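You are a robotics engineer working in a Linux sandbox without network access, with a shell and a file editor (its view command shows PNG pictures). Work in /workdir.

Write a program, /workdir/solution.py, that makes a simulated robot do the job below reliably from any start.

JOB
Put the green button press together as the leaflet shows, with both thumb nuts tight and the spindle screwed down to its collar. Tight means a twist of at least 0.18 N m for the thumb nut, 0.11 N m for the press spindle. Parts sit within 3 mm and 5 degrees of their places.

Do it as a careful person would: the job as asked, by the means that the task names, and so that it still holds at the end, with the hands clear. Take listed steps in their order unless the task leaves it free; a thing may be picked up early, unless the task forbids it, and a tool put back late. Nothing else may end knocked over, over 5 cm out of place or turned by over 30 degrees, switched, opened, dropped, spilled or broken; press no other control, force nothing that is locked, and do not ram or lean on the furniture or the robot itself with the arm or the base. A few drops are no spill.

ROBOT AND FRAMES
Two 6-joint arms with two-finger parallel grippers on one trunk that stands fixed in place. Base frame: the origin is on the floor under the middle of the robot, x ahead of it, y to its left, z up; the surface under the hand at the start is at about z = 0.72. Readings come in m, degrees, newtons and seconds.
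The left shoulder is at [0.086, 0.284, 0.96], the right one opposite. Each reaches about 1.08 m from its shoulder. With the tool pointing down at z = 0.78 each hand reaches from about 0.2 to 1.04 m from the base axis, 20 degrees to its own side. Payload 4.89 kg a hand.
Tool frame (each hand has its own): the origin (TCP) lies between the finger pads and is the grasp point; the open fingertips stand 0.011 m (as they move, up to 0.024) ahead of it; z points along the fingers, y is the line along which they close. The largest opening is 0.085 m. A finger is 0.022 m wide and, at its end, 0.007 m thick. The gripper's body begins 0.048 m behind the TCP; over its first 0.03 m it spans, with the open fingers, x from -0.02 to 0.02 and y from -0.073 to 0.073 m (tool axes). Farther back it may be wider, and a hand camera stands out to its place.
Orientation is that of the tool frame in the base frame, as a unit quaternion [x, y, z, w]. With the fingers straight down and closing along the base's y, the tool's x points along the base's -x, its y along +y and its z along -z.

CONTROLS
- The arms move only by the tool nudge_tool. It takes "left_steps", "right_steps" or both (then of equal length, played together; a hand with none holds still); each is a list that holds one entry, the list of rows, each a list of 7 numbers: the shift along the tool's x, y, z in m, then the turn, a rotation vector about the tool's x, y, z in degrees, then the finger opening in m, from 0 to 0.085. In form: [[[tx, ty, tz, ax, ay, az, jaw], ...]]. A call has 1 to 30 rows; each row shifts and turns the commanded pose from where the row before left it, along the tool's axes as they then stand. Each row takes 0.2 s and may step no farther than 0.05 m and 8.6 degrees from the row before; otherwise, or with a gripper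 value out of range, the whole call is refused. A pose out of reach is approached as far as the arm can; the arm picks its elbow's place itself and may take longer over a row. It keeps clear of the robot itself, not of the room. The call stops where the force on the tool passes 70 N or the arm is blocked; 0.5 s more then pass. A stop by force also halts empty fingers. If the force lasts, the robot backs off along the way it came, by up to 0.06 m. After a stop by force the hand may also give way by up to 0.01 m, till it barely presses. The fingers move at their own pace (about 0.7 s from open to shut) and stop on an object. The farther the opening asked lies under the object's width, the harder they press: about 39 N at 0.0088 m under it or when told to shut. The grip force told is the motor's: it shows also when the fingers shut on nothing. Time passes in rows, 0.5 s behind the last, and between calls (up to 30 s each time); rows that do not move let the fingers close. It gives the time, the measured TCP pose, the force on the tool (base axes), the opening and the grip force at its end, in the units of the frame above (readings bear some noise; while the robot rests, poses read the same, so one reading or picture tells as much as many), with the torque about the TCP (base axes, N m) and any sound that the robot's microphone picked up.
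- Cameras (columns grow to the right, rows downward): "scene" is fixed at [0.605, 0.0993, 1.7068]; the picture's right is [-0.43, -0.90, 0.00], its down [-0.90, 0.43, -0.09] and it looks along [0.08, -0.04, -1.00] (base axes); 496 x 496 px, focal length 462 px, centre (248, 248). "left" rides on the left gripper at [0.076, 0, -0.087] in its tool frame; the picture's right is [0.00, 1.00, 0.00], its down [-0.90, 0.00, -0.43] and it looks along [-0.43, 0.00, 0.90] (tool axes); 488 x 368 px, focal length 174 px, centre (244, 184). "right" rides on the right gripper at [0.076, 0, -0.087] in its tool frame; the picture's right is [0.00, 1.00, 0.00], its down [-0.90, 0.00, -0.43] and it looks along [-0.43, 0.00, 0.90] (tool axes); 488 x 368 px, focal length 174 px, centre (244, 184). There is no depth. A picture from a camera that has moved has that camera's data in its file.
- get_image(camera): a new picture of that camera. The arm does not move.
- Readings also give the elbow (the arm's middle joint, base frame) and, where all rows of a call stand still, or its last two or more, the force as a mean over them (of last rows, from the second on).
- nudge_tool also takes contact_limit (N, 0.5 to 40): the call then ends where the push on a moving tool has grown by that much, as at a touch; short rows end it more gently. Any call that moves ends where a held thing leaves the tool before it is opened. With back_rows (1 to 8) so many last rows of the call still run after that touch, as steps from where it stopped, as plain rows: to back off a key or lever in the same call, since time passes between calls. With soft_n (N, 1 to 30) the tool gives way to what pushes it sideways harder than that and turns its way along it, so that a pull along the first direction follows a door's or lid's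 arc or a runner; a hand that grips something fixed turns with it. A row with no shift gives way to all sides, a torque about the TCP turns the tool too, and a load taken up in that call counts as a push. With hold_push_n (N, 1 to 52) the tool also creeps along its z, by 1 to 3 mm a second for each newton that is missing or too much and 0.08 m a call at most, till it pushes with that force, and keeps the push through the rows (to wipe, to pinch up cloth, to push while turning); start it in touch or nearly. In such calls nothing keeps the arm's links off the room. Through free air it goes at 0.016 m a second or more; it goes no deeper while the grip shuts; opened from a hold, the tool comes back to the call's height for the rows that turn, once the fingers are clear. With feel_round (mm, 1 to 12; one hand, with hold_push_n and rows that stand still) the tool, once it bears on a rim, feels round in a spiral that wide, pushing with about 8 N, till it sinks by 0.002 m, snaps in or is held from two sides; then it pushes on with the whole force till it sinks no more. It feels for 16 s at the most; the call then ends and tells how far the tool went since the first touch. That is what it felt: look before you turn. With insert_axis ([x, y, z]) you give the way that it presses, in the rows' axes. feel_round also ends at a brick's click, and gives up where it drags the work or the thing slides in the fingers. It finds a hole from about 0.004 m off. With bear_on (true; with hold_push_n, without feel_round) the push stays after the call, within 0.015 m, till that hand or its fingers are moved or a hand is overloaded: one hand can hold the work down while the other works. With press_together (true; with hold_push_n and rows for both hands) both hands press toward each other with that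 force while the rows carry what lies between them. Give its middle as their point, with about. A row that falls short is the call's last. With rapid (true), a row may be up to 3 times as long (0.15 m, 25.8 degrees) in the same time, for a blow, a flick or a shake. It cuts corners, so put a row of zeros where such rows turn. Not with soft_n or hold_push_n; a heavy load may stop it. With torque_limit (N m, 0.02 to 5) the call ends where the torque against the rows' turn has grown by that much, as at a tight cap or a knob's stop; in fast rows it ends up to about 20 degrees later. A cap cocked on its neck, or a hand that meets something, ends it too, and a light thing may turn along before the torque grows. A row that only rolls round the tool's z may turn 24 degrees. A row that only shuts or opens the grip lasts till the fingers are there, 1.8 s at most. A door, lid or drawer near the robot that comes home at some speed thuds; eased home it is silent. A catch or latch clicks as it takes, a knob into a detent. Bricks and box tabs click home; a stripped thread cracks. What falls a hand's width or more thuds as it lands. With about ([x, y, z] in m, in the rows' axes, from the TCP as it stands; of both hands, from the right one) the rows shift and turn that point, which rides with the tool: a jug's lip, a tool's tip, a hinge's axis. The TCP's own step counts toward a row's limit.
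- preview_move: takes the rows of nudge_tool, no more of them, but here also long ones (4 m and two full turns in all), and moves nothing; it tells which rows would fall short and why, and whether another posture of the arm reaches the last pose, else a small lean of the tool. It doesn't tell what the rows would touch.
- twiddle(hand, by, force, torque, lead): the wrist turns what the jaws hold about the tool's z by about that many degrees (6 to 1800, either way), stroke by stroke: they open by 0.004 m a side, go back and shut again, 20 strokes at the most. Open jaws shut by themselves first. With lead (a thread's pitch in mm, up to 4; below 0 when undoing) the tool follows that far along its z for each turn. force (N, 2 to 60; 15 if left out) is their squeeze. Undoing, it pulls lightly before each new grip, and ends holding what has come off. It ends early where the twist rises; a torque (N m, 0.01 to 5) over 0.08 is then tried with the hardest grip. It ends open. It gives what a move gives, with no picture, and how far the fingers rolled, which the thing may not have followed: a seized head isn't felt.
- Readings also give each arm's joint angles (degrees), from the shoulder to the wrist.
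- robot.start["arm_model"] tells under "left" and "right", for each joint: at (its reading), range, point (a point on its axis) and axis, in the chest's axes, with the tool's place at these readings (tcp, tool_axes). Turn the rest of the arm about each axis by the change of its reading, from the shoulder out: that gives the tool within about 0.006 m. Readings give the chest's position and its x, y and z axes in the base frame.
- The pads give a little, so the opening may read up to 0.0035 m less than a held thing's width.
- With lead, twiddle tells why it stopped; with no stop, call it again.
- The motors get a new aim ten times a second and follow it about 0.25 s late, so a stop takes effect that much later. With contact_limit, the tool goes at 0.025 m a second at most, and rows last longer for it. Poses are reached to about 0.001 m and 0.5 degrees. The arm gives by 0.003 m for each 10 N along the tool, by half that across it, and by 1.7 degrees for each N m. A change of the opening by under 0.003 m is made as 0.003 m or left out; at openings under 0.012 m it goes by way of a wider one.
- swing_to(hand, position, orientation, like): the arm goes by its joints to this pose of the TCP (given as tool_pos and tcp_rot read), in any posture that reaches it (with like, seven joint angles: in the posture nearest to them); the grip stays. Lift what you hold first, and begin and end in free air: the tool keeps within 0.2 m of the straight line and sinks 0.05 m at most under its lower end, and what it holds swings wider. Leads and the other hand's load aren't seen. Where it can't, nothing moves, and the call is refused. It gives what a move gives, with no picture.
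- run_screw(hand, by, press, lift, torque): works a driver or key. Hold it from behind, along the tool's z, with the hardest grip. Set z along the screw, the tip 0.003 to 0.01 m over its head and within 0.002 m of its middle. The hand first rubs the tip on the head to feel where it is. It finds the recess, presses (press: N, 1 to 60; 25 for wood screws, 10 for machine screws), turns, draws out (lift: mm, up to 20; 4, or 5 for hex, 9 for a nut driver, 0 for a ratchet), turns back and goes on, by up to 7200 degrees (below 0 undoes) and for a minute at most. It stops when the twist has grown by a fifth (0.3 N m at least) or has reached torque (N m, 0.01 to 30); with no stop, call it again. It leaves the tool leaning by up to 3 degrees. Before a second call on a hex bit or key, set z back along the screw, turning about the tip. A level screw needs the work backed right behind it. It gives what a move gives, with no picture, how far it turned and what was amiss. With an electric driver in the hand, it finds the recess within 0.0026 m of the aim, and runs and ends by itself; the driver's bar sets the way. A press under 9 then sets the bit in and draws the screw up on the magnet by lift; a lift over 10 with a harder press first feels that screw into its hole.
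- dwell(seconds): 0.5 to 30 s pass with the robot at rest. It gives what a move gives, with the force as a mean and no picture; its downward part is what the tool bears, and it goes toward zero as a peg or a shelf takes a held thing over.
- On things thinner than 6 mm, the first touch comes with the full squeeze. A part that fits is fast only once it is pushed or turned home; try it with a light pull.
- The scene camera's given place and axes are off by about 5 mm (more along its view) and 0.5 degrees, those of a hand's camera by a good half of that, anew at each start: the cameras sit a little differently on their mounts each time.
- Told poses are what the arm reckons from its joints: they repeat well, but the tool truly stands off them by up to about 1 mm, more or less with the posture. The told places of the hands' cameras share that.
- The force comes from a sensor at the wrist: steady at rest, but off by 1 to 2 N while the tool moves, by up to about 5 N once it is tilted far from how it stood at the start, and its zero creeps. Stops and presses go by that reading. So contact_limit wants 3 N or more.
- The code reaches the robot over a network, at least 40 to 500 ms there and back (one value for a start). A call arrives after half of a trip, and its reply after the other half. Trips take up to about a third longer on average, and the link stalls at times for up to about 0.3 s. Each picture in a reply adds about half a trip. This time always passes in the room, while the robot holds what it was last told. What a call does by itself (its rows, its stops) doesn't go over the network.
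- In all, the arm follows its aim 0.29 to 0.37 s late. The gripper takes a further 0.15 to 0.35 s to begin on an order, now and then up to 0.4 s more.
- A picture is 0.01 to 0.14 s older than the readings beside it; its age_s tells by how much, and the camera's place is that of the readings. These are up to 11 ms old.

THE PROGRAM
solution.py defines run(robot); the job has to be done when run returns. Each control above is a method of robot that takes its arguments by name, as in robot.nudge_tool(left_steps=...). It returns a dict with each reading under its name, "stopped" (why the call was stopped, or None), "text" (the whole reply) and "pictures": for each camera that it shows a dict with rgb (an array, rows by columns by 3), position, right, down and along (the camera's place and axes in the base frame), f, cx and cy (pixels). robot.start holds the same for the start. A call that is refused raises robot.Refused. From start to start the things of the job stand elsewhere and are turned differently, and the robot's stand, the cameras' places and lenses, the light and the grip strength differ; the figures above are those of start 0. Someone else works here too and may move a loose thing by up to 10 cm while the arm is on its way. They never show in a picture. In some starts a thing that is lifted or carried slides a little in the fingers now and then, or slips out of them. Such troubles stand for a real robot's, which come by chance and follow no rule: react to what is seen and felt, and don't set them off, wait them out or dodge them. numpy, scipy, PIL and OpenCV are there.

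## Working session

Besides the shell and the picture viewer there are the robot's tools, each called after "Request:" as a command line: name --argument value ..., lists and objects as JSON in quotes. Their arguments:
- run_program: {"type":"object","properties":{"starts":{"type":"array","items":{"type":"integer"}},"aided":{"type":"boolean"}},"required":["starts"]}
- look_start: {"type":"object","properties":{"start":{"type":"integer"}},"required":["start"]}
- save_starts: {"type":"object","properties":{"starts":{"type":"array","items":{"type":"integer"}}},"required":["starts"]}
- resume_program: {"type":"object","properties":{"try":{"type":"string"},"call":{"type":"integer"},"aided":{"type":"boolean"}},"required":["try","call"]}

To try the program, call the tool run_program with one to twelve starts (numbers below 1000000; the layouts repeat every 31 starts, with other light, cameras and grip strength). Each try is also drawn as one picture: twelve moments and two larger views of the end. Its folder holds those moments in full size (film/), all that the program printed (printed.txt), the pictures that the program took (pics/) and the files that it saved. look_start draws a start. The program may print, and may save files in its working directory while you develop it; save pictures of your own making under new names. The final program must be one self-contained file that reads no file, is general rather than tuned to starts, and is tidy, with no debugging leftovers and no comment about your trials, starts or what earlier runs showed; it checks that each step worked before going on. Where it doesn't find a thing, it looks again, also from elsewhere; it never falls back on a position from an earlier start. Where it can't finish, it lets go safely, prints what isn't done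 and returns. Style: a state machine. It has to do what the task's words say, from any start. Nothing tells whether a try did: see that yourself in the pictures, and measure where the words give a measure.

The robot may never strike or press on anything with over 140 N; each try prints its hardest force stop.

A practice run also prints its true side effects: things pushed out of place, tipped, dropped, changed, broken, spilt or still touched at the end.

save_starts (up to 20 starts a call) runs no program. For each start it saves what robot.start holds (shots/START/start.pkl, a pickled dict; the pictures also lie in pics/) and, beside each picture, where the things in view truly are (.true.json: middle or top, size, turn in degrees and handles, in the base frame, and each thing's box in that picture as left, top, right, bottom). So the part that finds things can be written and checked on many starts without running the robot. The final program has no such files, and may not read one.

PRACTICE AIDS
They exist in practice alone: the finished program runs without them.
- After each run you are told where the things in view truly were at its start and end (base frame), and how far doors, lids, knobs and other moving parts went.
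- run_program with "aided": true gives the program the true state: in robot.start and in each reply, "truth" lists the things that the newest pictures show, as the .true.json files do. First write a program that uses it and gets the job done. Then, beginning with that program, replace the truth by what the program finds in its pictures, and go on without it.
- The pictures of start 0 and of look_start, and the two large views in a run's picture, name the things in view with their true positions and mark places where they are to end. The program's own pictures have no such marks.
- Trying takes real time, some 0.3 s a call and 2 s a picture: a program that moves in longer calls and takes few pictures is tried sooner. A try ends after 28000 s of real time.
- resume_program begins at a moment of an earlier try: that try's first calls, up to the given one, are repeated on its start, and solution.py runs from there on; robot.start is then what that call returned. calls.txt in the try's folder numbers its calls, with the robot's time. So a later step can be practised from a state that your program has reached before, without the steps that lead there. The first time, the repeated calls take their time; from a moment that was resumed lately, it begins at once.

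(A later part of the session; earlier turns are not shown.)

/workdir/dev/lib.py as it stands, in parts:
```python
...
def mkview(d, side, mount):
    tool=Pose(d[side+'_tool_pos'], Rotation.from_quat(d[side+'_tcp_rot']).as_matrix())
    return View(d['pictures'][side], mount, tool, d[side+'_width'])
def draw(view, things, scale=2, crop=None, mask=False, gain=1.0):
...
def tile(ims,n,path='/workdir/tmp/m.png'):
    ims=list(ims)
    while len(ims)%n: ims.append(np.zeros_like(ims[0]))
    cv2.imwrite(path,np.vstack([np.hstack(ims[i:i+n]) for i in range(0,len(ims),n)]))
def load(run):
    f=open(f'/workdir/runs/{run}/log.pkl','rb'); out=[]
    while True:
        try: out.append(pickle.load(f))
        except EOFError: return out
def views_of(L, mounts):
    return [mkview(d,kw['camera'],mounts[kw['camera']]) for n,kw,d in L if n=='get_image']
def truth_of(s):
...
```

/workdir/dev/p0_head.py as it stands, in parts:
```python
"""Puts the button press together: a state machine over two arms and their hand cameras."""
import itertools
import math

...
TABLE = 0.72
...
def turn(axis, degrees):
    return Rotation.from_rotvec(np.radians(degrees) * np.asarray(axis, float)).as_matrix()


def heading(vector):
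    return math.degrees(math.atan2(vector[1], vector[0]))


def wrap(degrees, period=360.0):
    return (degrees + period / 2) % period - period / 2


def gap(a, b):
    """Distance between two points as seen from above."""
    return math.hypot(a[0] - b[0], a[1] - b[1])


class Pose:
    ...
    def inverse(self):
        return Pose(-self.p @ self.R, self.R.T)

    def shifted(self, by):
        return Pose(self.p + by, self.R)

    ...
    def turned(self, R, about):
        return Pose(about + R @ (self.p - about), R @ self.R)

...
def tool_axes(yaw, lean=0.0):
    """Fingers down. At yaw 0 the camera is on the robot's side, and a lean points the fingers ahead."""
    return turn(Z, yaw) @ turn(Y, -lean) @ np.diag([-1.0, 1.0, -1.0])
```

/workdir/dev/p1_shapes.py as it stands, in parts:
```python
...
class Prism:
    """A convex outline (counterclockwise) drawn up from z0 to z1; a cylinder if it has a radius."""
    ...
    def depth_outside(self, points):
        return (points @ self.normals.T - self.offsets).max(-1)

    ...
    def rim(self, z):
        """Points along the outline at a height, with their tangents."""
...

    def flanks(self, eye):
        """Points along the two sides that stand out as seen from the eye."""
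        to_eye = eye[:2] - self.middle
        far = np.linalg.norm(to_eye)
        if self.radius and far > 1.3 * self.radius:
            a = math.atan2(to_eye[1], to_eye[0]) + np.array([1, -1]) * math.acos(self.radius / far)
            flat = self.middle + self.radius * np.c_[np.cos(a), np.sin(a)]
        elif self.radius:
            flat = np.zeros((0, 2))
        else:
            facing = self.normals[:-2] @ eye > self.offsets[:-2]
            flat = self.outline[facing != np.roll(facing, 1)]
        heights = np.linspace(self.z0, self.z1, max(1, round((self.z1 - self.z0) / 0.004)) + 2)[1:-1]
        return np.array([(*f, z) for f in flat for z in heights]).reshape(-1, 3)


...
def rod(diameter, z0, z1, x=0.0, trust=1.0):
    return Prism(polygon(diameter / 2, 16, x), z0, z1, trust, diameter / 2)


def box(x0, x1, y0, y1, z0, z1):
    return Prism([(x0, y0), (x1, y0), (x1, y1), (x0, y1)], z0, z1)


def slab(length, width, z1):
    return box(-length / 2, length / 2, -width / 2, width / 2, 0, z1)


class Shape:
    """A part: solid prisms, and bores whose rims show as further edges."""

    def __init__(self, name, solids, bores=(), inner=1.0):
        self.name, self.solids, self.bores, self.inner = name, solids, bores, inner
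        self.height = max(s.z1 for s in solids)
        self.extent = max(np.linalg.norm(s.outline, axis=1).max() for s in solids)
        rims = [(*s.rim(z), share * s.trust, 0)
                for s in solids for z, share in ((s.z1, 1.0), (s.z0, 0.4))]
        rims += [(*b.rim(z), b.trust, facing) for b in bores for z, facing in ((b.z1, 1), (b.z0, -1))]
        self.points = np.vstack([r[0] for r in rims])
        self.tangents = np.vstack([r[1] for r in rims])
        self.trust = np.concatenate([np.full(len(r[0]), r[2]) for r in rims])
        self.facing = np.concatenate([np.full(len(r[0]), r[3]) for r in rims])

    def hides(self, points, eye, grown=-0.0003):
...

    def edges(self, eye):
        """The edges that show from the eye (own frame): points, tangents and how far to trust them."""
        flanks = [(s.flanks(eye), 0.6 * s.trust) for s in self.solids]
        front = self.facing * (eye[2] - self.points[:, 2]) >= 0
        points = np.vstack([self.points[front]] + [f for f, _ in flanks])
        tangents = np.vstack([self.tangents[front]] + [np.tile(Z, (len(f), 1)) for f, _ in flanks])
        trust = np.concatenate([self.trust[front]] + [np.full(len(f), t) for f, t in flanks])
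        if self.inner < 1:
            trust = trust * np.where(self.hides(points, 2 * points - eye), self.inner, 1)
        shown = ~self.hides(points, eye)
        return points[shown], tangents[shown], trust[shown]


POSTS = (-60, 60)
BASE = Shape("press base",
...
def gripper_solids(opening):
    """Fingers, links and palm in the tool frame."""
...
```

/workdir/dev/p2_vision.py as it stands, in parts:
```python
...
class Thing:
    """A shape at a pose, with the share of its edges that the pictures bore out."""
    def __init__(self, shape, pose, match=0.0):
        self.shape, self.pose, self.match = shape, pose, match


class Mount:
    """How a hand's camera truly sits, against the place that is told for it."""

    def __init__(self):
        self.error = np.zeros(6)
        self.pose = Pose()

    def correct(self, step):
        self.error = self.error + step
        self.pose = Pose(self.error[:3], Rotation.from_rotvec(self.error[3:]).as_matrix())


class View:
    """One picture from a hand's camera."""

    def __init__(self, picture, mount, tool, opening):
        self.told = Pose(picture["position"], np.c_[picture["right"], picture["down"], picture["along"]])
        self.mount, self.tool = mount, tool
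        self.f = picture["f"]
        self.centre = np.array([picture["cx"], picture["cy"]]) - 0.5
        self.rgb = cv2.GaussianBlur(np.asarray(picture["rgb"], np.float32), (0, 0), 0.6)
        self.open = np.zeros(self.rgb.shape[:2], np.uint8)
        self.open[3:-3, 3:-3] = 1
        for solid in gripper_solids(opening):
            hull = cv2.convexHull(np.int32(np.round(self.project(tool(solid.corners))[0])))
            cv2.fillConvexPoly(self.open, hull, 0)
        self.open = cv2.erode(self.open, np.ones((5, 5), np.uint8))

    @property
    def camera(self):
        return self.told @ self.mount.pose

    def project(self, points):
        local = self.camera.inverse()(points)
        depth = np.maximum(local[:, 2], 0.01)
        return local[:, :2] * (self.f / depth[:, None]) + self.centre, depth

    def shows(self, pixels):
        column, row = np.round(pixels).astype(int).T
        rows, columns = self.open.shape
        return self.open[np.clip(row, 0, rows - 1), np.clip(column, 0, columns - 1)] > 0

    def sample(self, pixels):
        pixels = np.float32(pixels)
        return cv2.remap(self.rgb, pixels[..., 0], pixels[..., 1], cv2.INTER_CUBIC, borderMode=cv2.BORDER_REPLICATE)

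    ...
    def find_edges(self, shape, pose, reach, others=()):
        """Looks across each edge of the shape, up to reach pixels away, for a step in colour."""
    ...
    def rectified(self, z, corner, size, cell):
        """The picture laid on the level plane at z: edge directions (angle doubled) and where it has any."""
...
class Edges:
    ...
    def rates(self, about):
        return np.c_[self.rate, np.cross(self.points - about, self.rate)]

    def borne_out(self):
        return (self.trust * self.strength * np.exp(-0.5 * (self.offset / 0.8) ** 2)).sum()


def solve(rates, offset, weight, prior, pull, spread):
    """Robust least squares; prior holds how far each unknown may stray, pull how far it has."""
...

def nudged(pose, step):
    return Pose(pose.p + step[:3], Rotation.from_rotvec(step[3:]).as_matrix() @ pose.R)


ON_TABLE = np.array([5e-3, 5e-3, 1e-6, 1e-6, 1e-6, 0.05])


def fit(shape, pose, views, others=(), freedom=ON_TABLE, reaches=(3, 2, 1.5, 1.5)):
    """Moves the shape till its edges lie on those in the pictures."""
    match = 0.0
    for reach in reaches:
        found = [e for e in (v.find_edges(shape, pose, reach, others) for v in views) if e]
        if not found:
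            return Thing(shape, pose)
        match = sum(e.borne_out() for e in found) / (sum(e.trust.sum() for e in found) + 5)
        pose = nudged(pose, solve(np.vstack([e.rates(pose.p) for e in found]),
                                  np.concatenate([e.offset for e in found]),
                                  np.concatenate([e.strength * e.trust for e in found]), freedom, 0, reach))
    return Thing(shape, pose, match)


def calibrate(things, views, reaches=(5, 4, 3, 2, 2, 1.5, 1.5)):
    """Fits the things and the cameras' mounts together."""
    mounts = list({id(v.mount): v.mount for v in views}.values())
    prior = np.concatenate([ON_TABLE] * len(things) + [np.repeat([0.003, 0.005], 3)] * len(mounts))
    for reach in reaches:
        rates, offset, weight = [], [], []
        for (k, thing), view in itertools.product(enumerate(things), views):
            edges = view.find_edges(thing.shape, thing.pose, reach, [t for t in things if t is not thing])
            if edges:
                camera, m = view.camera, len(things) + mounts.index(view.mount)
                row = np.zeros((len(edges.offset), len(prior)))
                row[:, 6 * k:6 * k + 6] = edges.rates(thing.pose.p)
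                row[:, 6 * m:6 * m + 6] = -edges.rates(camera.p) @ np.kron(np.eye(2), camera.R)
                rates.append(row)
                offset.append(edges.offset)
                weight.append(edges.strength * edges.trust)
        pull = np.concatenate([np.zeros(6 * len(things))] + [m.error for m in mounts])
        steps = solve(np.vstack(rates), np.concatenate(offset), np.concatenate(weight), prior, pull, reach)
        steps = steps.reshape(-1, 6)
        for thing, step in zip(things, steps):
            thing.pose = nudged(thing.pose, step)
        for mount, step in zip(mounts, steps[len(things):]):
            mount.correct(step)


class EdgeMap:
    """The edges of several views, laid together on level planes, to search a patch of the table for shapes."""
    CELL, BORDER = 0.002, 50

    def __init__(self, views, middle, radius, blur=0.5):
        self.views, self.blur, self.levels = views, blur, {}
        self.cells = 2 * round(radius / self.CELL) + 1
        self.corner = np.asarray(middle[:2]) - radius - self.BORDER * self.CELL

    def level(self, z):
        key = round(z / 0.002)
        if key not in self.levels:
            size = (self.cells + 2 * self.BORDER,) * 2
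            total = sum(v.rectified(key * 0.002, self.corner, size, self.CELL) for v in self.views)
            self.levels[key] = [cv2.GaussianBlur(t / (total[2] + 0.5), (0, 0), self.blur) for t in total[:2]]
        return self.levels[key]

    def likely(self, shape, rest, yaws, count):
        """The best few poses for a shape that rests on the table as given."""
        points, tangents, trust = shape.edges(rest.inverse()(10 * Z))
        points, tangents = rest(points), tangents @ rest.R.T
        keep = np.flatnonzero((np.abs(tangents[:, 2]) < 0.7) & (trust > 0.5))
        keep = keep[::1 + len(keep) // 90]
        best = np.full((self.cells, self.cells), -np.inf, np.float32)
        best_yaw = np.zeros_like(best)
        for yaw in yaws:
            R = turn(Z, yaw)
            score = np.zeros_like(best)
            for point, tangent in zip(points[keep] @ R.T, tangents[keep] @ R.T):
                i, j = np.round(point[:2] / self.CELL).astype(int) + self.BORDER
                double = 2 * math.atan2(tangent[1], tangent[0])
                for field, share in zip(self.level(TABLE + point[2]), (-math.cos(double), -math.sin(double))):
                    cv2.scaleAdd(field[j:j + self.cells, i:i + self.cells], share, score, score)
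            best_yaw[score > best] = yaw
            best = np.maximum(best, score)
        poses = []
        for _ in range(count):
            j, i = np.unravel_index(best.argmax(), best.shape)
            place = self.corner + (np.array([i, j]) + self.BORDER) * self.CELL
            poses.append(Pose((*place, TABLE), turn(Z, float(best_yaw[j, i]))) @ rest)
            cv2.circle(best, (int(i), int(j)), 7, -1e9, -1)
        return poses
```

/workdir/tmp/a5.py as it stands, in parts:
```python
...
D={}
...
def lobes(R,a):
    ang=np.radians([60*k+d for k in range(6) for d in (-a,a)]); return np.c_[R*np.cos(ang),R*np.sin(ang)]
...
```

```bash
cd /workdir/dev; cat > /workdir/tmp/a7.py <<'EOF'
exec(open('/workdir/tmp/a5.py').read().split('mk={')[0])
def f(a,b,c,d,z1,z2,z3,z4,z5,R,w): return Shape('',[rod(a,0,z1),rod(b,z1,z2),rod(c,z2,z3),rod(d,z3,z4),Prism(lobes(R,w),z4,z5)],inner=0.1)
p=np.array([8,11,21,13,22,34,39,61,76,22.5,8],float)
cases=[]
for s in D:
    t=[t for t in truth_of(s) if t['name']=='press spindle'][0]
    cases.append((D[s][0],t))
L=pickle.load(open('/workdir/runs/010_start0/log.pkl','rb'))
cases+=[([mkview(d,cam,D[0][2][cam]) for tag,cam,d in L[-4:]],cases[0][1])]
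def pose(t,yaw,roll):
    R=turn(Z,yaw)@turn(Y,-72)@turn(Z,roll); return Pose(np.array(t['centre'])-R@(0,0,0.038),R)
C=[]
for V,t in cases:
    b=max((fit(f(*p),pose(t,y,30),V,reaches=(3,2,1.5)) for y in range(0,360,10)),key=lambda t:t.match); y=heading(-b.pose.R[:,2])
    sc=[round(float(fit(f(*p),pose(t,y,r),V,reaches=(3,2,1.5)).match),2) for r in range(0,60,10)]
    print(t['yaw'],round(y),sc); C.append((V,t,y,10*np.argmax(sc)))
C+=C[-1:]
def score(p):
    sh=f(*p); return np.mean([fit(sh,pose(t,y,r),V,reaches=(3,2,1.5)).match for V,t,y,r in C])
best=score(p)
for it in range(4):
    for i in range(len(p)):
        for d in (1,-1):
            q=p.copy(); q[i]+=d*(1 if it<3 else .5); sc=score(q)
            if sc>best+0.0015: best,p=sc,q; break
print(best,p)
EOF
python3 /workdir/tmp/a7.py
```

```text
-30.0 38 [0.4, 0.38, 0.39, 0.39, 0.39, 0.4]
66.0 124 [0.43, 0.42, 0.42, 0.43, 0.41, 0.42]
176.0 142 [0.51, 0.49, 0.5, 0.49, 0.51, 0.51]
-71.0 -71 [0.41, 0.45, 0.51, 0.52, 0.51, 0.42]
-58.0 -2 [0.39, 0.41, 0.39, 0.36, 0.36, 0.37]
137.0 167 [0.52, 0.51, 0.54, 0.5, 0.5, 0.5]
-30.0 37 [0.38, 0.36, 0.35, 0.33, 0.37, 0.37]
0.48341844799357947 [ 7.   9.5 22.  13.  22.  34.  39.  61.  75.  22.5  7. ]
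```

```bash
cd /workdir/dev; python3 - <<'EOF'
s=open('p1_shapes.py').read()
head=s[:s.index('POSTS = (-60, 60)')]
head=head.replace('''    def flanks(self, eye):''','''    def skin(self):
        """Points all over the surface."""
        heights = np.linspace(self.z0, self.z1, min(25, 2 + int((self.z1 - self.z0) / 0.008)))
        low, high = self.outline.min(0), self.outline.max(0)
        xs, ys = (np.linspace(a, b, min(25, 2 + int((b - a) / 0.007))) for a, b in zip(low, high))
        ends = np.array(list(itertools.product(xs, ys, (self.z0, self.z1))))
        return np.vstack([self.rim(z)[0] for z in heights] + [ends[self.depth_outside(ends) < 1e-6]])

    def flanks(self, eye):''')
head=head.replace('''    """A part: solid prisms, and bores whose rims show as further edges."""

    def __init__(self, name, solids, bores=(), inner=1.0):
        self.name, self.solids, self.bores, self.inner = name, solids, bores, inner
        self.height = max(s.z1 for s in solids)
        self.extent = max(np.linalg.norm(s.outline, axis=1).max() for s in solids)
''','''    """Solid prisms, and bores whose rims show as further edges.

    sure is the share of its edges that pictures must bear out, inner the trust in edges inside its outline,
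    and rests are the ways it can lie on the table, the usual one first.
    """

    def __init__(self, name, solids, bores=(), sure=0.45, inner=1.0, rests=(Pose(),)):
        self.name, self.solids, self.sure, self.inner, self.rests = name, solids, sure, inner, list(rests)
        self.height = max(s.z1 for s in solids)
        self.round = all(s.radius for s in solids)
        self.skin = np.vstack([s.skin() for s in solids])
''')
head=head.replace('''    def edges(self, eye):
        """The edges''','''    def resting(self, tilt):
        """The pose in which it lies on the table over the origin, with its axis tilted."""
        R = turn(Y, -tilt)
        return Pose((-R[0, 2] * self.height / 2, 0, -(self.skin @ R[2]).min()), R)

    def yaws(self, rest):
        """The turns about the vertical that make it look different."""
        upright = abs(rest.R[2, 2]) > 0.99
        if self.round:
            return [0] if upright else range(0, 360, 10)
        return range(0, 180, 3) if upright else range(-60, 61, 3)

    def edges(self, eye):
        """The edges''')
tail='''class Part(Shape):
    """A shape that is handled: the jaws take it across width, between the heights in band."""

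    def __init__(self, name, solids, bores, width, band, tilts=(0,), reversible=False, **looks):
        super().__init__(name, solids, bores, **looks)
        self.width, self.band = width / 1000, np.array(band) / 1000
        self.rests = [self.resting(tilt) for tilt in tilts]
        self.flip = Pose(self.height * Z, turn(Y, 180))
        self.spins = [Pose(R=turn(Z, a)) for a in range(0, 360, 15 if self.round else 180)]
        if reversible:
            self.spins += [self.flip @ spin for spin in self.spins]

    def grip(self, lean, along=0.0, low=None):
        """The tool's pose in the part's frame, with the pads' lowest corner at the height low."""
        side, R = math.copysign(1, lean), tool_axes(0, lean)
        corner = (along + side * (0.019 * abs(lean) / 90 - PAD), 0, self.band[0] if low is None else low)
        return Pose(corner - R @ (side * PAD, 0, fingertip(self.width)), R)

    def grips(self):
        """Ways to hold it, each with what it costs."""
        leans = [0] + [s * a for a in (8, 16, 24, 32, 40, 50, 60, 72, 84) for s in (1, -1)]
        if not self.round:
            return [(abs(lean) / 40 + 40 * abs(along), self.grip(lean, along))
                    for lean in leans[:11] for along in (0, 0.02, -0.02, 0.045, -0.045)]
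        return [(abs(lean) / 200 + cost, grip) for lean in leans for cost, grip in (
            (0, self.grip(lean)), (1, self.flip @ self.grip(lean, low=self.height - self.band[1] + 0.002)))]


POSTS, PAD = (-60, 60), 0.011
BASE = Shape("press base",
             [slab(176, 90, 22)] + [rod(12, 22, 112, x, 0.5) for x in POSTS]
             + [rod(7.5, 112, 135.5, x, 0.5) for x in POSTS], [rod(26, 10, 22)])
BLOCK = Shape("spindle block", [slab(60, 60, 40)], [rod(13, 0, 40)])
LEAFLET = Shape("leaflet", [Prism([(0, 0), (193, 0), (193, 265)], 0, 420)], sure=0.12,
                rests=[Pose((0, 0.21, 0), turn(X, 90))])
LOWER_DIE = Part("lower die", [rod(24, 0, 10, trust=0.3), rod(34, 10, 24, trust=0.7), rod(24.5, 24, 33.5)], [],
                 34, (12, 24), (0, 90, 180), sure=0.38)
RING = Part("die ring", [rod(38, 0, 21.5)], [rod(25, 0, 21.5)], 38, (4, 21), (0, 90), reversible=True)
SPRING = Part("die spring", [rod(23.5, 0, 52)], [rod(12.5, 0, 52)], 24, (35, 52), (0, 90), reversible=True,
              sure=0.4)
RAM = Part("ram plate", [slab(160, 36, 12)], [rod(20, 0, 12)] + [rod(12.5, 0, 12, x) for x in POSTS],
           36, (2.5, 12), sure=0.55)
UPPER_DIE = Part("upper die", [rod(18, 0, 23.5), rod(29.5, 23.5, 33.5)], [], 30, (22, 33), (0, 76, 180), inner=0.4)
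BRIDGE = Part("press bridge", [slab(160, 36, 16), rod(25.5, 16, 20)],
              [rod(13, 0, 20)] + [rod(8.5, 0, 16, x) for x in POSTS], 36, (3, 16), sure=0.55)
NUT = Part("thumb nut", [rod(16, 0, 5.5), rod(29.5, 5.5, 15)], [rod(7, 0, 15)], 30, (4, 15), (0, 180, 90))
SPINDLE = Part("press spindle", [rod(7.5, 0, 22), rod(10, 22, 34), rod(21.5, 34, 39), rod(13, 39, 61),
                                 rod(43, 61, 75.5)], [], 45, (58, 75), (72, 180), sure=0.3, inner=0.1)
SPINDLE.rests[0] = SPINDLE.rests[0].shifted(0.0005 * Z)


def fingertip(opening):
    """How far the fingertips stand ahead of the TCP: they swing on links as they close."""
    return math.sqrt(0.0572 ** 2 - (opening / 2 - 0.005) ** 2) - 0.0322


class Gripper:
    """The hand's body at an opening, in the tool frame; its prisms are drawn along the tool's x."""

    def __init__(self, opening):
        half, tip = opening * 500, fingertip(opening) * 1000
        knuckle = 56 + 0.4 * half
        self.in_view = [box(-36, 36, -90, -48, -20, 20)]
        for side in (1, -1):
            for outline, depth in (
                    ([(half, tip), (half + 7.5, tip), (half + 8, tip - 38), (half, tip - 38)], 11),
                    ([(half + 7, tip - 12), (half + 28, tip - 41), (half + 7, tip - 50)], 8),
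                    ([(half + 1, tip - 39), (half + 30, tip - 41), (knuckle, -70), (knuckle, -92), (10, -92)], 20)):
                self.in_view.append(Prism([(side * y, z) for y, z in outline][::-side], -depth, depth))
        solids = self.in_view + [box(-41, 41, -300, -80, -41, 41), box(-22, 22, -128, -90, -56, -38),
                                 box(-16, 16, -130, -80, 38, 98)]
        self.normals = np.vstack([self.to_tool(s.normals) for s in solids])
        self.offsets = np.concatenate([s.offsets for s in solids])
        self.firsts = np.cumsum([0] + [len(s.offsets) for s in solids[:-1]])
        self.corners = np.vstack([self.to_tool(s.corners) for s in solids])

    @staticmethod
    def to_tool(points):
        return points[:, [2, 0, 1]]

    def room(self, tool, points):
        """The least distance to the table and the points, 0.03 at most."""
        local = tool.inverse()(points)
        local = local[(np.abs(local[:, :2]) < 0.13).all(1) & (local[:, 2] < 0.055)]
        outside = np.maximum.reduceat(local @ self.normals.T - self.offsets, self.firsts, axis=1)
        return min(outside.min(initial=0.03), tool(self.corners)[:, 2].min() - TABLE)
'''
open('p1_shapes.py','w').write(head+tail)

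s=open('p2_vision.py').read()
s=s.replace('''        self.shape, self.pose, self.match = shape, pose, match

''','''        self.shape, self.pose, self.match = shape, pose, match

    @property
    def middle(self):
        return self.pose(self.shape.height / 2 * Z)

    @property
    def skin(self):
        return self.pose(self.shape.skin)

    def overlaps(self, other, by=0.002):
        for a, b in ((self, other), (other, self)):
            local = a.pose.inverse()(b.skin)
            if any(s.depth_outside(local).min() < -by for s in a.shape.solids):
                return True
        return False

''',1)
s=s.replace('''        self.open = np.zeros(self.rgb.shape[:2], np.uint8)
        self.open[3:-3, 3:-3] = 1
        for solid in gripper_solids(opening):
            hull = cv2.convexHull(np.int32(np.round(self.project(tool(solid.corners))[0])))
            cv2.fillConvexPoly(self.open, hull, 0)
        self.open = cv2.erode(self.open, np.ones((5, 5), np.uint8))
''','''        self.open = np.zeros(self.rgb.shape[:2], np.uint8)
        self.open[1:-1, 1:-1] = 1
        self.open = self.blanked([tool(Gripper.to_tool(s.corners)) for s in Gripper(opening).in_view])

    def blanked(self, solids):
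        """The mask of open pixels, less the outlines of these sets of corners."""
        mask = self.open.copy()
        for corners in solids:
            pixels, depth = self.project(corners)
            if depth.min() > 0.01:
                cv2.fillConvexPoly(mask, cv2.convexHull(np.int32(np.round(pixels))), 0)
        return cv2.erode(mask, np.ones((5, 5), np.uint8))

    def without(self, things):
        view = copy.copy(self)
        view.open = self.blanked([t.pose(s.corners) for t in things for s in t.shape.solids])
        return view

    def from_tool(self):
        """The same picture, with the tool's frame for the world."""
        view = copy.copy(self)
        view.told, view.tool = self.tool.inverse() @ self.told, Pose()
        return view
''')
a=s.index('def fit('); b=s.index('def calibrate(')
s=s[:a]+'''def fit(shape, pose, views, others=(), freedom=ON_TABLE, reaches=(3, 2, 1.5, 1.5)):
    """Moves the shape, about its middle, till its edges lie on those in the pictures."""
    thing, strayed = Thing(shape, pose), np.zeros(6)
    for reach in reaches:
        found = [e for e in (v.find_edges(shape, thing.pose, reach, others) for v in views) if e]
        if not found:
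            return Thing(shape, pose)
        thing.match = sum(e.borne_out() for e in found) / (sum(e.trust.sum() for e in found) + 5)
        step = solve(np.vstack([e.rates(thing.middle) for e in found]), np.concatenate([e.offset for e in found]),
                     np.concatenate([e.strength * e.trust for e in found]), freedom, strayed, reach)
        thing.nudge(step)
        strayed += step
    return thing


'''+s[b:]
s=s.replace('''def nudged(pose, step):
    return Pose(pose.p + step[:3], Rotation.from_rotvec(step[3:]).as_matrix() @ pose.R)


''','')
s=s.replace('''    def overlaps(self''','''    def nudge(self, step):
        self.pose = self.pose.turned(Rotation.from_rotvec(step[3:]).as_matrix(), self.middle).shifted(step[:3])

    def overlaps(self''')
s=s.replace("edges.rates(thing.pose.p)","edges.rates(thing.middle)").replace("thing.pose = nudged(thing.pose, step)","thing.nudge(step)")
s=s.replace("ON_TABLE = np.array([5e-3, 5e-3, 1e-6, 1e-6, 1e-6, 0.05])","ON_TABLE = np.array([5e-3, 5e-3, 1e-6, 1e-6, 1e-6, 0.1])")
a=s.index('class EdgeMap')
s=s[:a]+'''class EdgeMap:
    """The edges of several views, laid together on level planes, to search a patch of the table for shapes."""
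    BORDER = 52

    def __init__(self, views, middle, radius, cell=0.002, blur=0.5):
        self.views, self.cell, self.blur, self.levels = views, cell, blur, {}
        self.cells = 2 * round(radius / cell) + 1
        self.corner = np.asarray(middle[:2]) - radius - self.BORDER * cell

    def level(self, height):
        key = round(height / self.cell)
        if key not in self.levels:
            size = (self.cells + 2 * self.BORDER,) * 2
            total = sum(v.rectified(TABLE + key * self.cell, self.corner, size, self.cell) for v in self.views)
            self.levels[key] = [cv2.GaussianBlur(t / (total[2] + 0.5), (0, 0), self.blur) for t in total[:2]]
        return self.levels[key]

    def likely(self, shape, rest, count):
        """The best few poses for a shape that rests on the table as given."""
        points, tangents, trust = shape.edges(rest.inverse()(10 * Z))
        points, tangents = rest(points), tangents @ rest.R.T
        keep = np.flatnonzero((np.abs(tangents[:, 2]) < 0.85) & (trust > 0.5) & (points[:, 2] < 0.07))
        keep = keep[::1 + len(keep) // 90]
        best = np.full((self.cells, self.cells), -np.inf, np.float32)
        best_yaw = np.zeros_like(best)
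        for yaw in shape.yaws(rest):
            R = turn(Z, yaw)
            score = np.zeros_like(best)
            for point, tangent in zip(points[keep] @ R.T, tangents[keep] @ R.T):
                i, j = np.round(point[:2] / self.cell).astype(int) + self.BORDER
                double = 2 * math.atan2(tangent[1], tangent[0])
                for field, share in zip(self.level(point[2]), (-math.cos(double), -math.sin(double))):
                    cv2.scaleAdd(field[j:j + self.cells, i:i + self.cells], share, score, score)
            best_yaw[score > best] = yaw
            best = np.maximum(best, score)
        poses = []
        for _ in range(count):
            j, i = np.unravel_index(best.argmax(), best.shape)
            place = self.corner + (np.array([i, j]) + self.BORDER) * self.cell
            poses.append(Pose((*place, TABLE), turn(Z, float(best_yaw[j, i]))) @ rest)
            cv2.circle(best, (int(i), int(j)), 6, -1e9, -1)
        return poses


def search(shapes, views, known, middle, radius, fallen=False, **grid):
    """Finds as many of the shapes as it can, apart from the known things; fallen ones may lie any way."""
    found, missing = [], list(shapes)
    while missing:
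        edges = EdgeMap([v.without(known + found) for v in views], middle, radius, **grid)
        rivals = [fit(shape, pose, views, known + found)
                  for shape in dict.fromkeys(missing) for rest in shape.rests[:None if fallen else 1]
                  for pose in edges.likely(shape, rest, 6)]
        before = len(found)
        for thing in sorted(rivals, key=lambda t: -t.match):
            if (thing.shape in missing and thing.match > thing.shape.sure
                    and not any(thing.overlaps(other) for other in known + found)):
                found.append(thing)
                missing.remove(thing.shape)
        if len(found) == before:
            break
    return found
'''
open('p2_vision.py','w').write(s)
s=open('p0_head.py').read()
s=s.replace("import itertools\n","import copy\nimport itertools\n")
open('p0_head.py','w').write(s)
EOF
cat > /workdir/tmp/a3.py <<'EOF'
exec(open('/workdir/dev/lib.py').read())
print(SPINDLE.rests[0]((0,0,.038))*1000,[len(s.skin) for s in (BASE,LEAFLET,RAM,NUT)])
ims=[]
for s in (0,1,13,21,23,28):
    L=load(f'011_start{s}')
    M={'left':Mount(),'right':Mount()}
    V=([mkview(L[0][2],h,M[h]) for h in M]+views_of(L,M))[:12]
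    t0=time.time()
    b,=search([BASE],V[:4],[],(0.78,0),0.25,blur=1.5); m0=b.match
    calibrate([b],V[4:12])
    lf=search([LEAFLET]*2,V[2:],[b],b.pose.p,0.7,cell=0.005)
    t1=time.time()
    found=search([BLOCK,LOWER_DIE,RING,SPRING,SPRING,RAM,UPPER_DIE,BRIDGE,NUT,NUT,SPINDLE],V[2:],[b]+lf,b.pose.p,0.4)
    F=Pose(b.pose.p,turn(Z,wrap(heading(b.pose.R[:,1]),180)))
    T=truth_of(s)
    print(s,round(m0,2),[(round(float(t.match),2),F.inverse()(t.middle)[:2]) for t in lf],round(t1-t0,1),round(time.time()-t1,1))
    print('   ',' '.join(f"{t.shape.name.split()[-1]}:{t.match:.2f}/{min([gap(q['centre'],t.middle) for q in T if q['name']==t.shape.name],default=0)*1000:.0f}" for t in found))
    ims.append(draw(V[9],[b]+lf+found,1))
tile(ims,3)
EOF
python3 /workdir/tmp/a3.py
```

```text
[-0.24  0.   15.81] [1640, 4600, 570, 183]
0 0.64 [(0.72, array([0.2 , 0.01])), (0.77, array([ 0.19, -0.58]))] 4.2 7.1
    bridge:0.82/0 plate:0.80/1 block:0.78/1 nut:0.78/1 die:0.77/1 spring:0.74/0 spring:0.71/0 ring:0.68/0 nut:0.67/1 die:0.45/0 spindle:0.44/1
1 0.49 [(0.7, array([0.2 , 0.04])), (0.5, array([ 0.19, -0.54]))] 3.1 6.6
    block:0.85/1 plate:0.78/0 ring:0.78/1 bridge:0.77/1 spring:0.77/1 spring:0.74/1 nut:0.73/1 nut:0.67/1 die:0.64/2 die:0.51/1 spindle:0.42/2
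13 0.7 [(0.73, array([ 0.19, -0.01]))] 3.2 6.3
    plate:0.87/1 block:0.86/0 nut:0.86/1 die:0.80/1 bridge:0.78/1 ring:0.78/1 nut:0.77/0 spring:0.70/1 spring:0.69/1 die:0.66/0 spindle:0.55/0
21 0.62 [(0.73, array([ 0.2, -0. ])), (0.55, array([ 0.19, -0.52]))] 3.0 9.0
    nut:0.88/1 ring:0.83/0 block:0.82/0 die:0.82/0 plate:0.81/1 bridge:0.81/1 spring:0.77/0 spring:0.75/0 nut:0.73/1 die:0.57/1 spindle:0.50/4
23 0.69 [(0.75, array([0.2 , 0.03])), (0.74, array([ 0.19, -0.59]))] 1.8 9.1
    plate:0.82/1 bridge:0.81/1 block:0.80/0 die:0.78/1 spring:0.78/1 nut:0.75/1 ring:0.73/1 nut:0.72/1 spring:0.68/1 die:0.49/1 spindle:0.52/1
28 0.49 [(0.66, array([0.16, 0.06])), (0.16, array([-0.39,  0.  ]))] 1.9 9.0
    block:0.83/0 ring:0.81/1 plate:0.81/1 die:0.79/1 bridge:0.76/1 nut:0.73/1 nut:0.70/1 die:0.60/0 spring:0.59/1 spring:0.47/391
```

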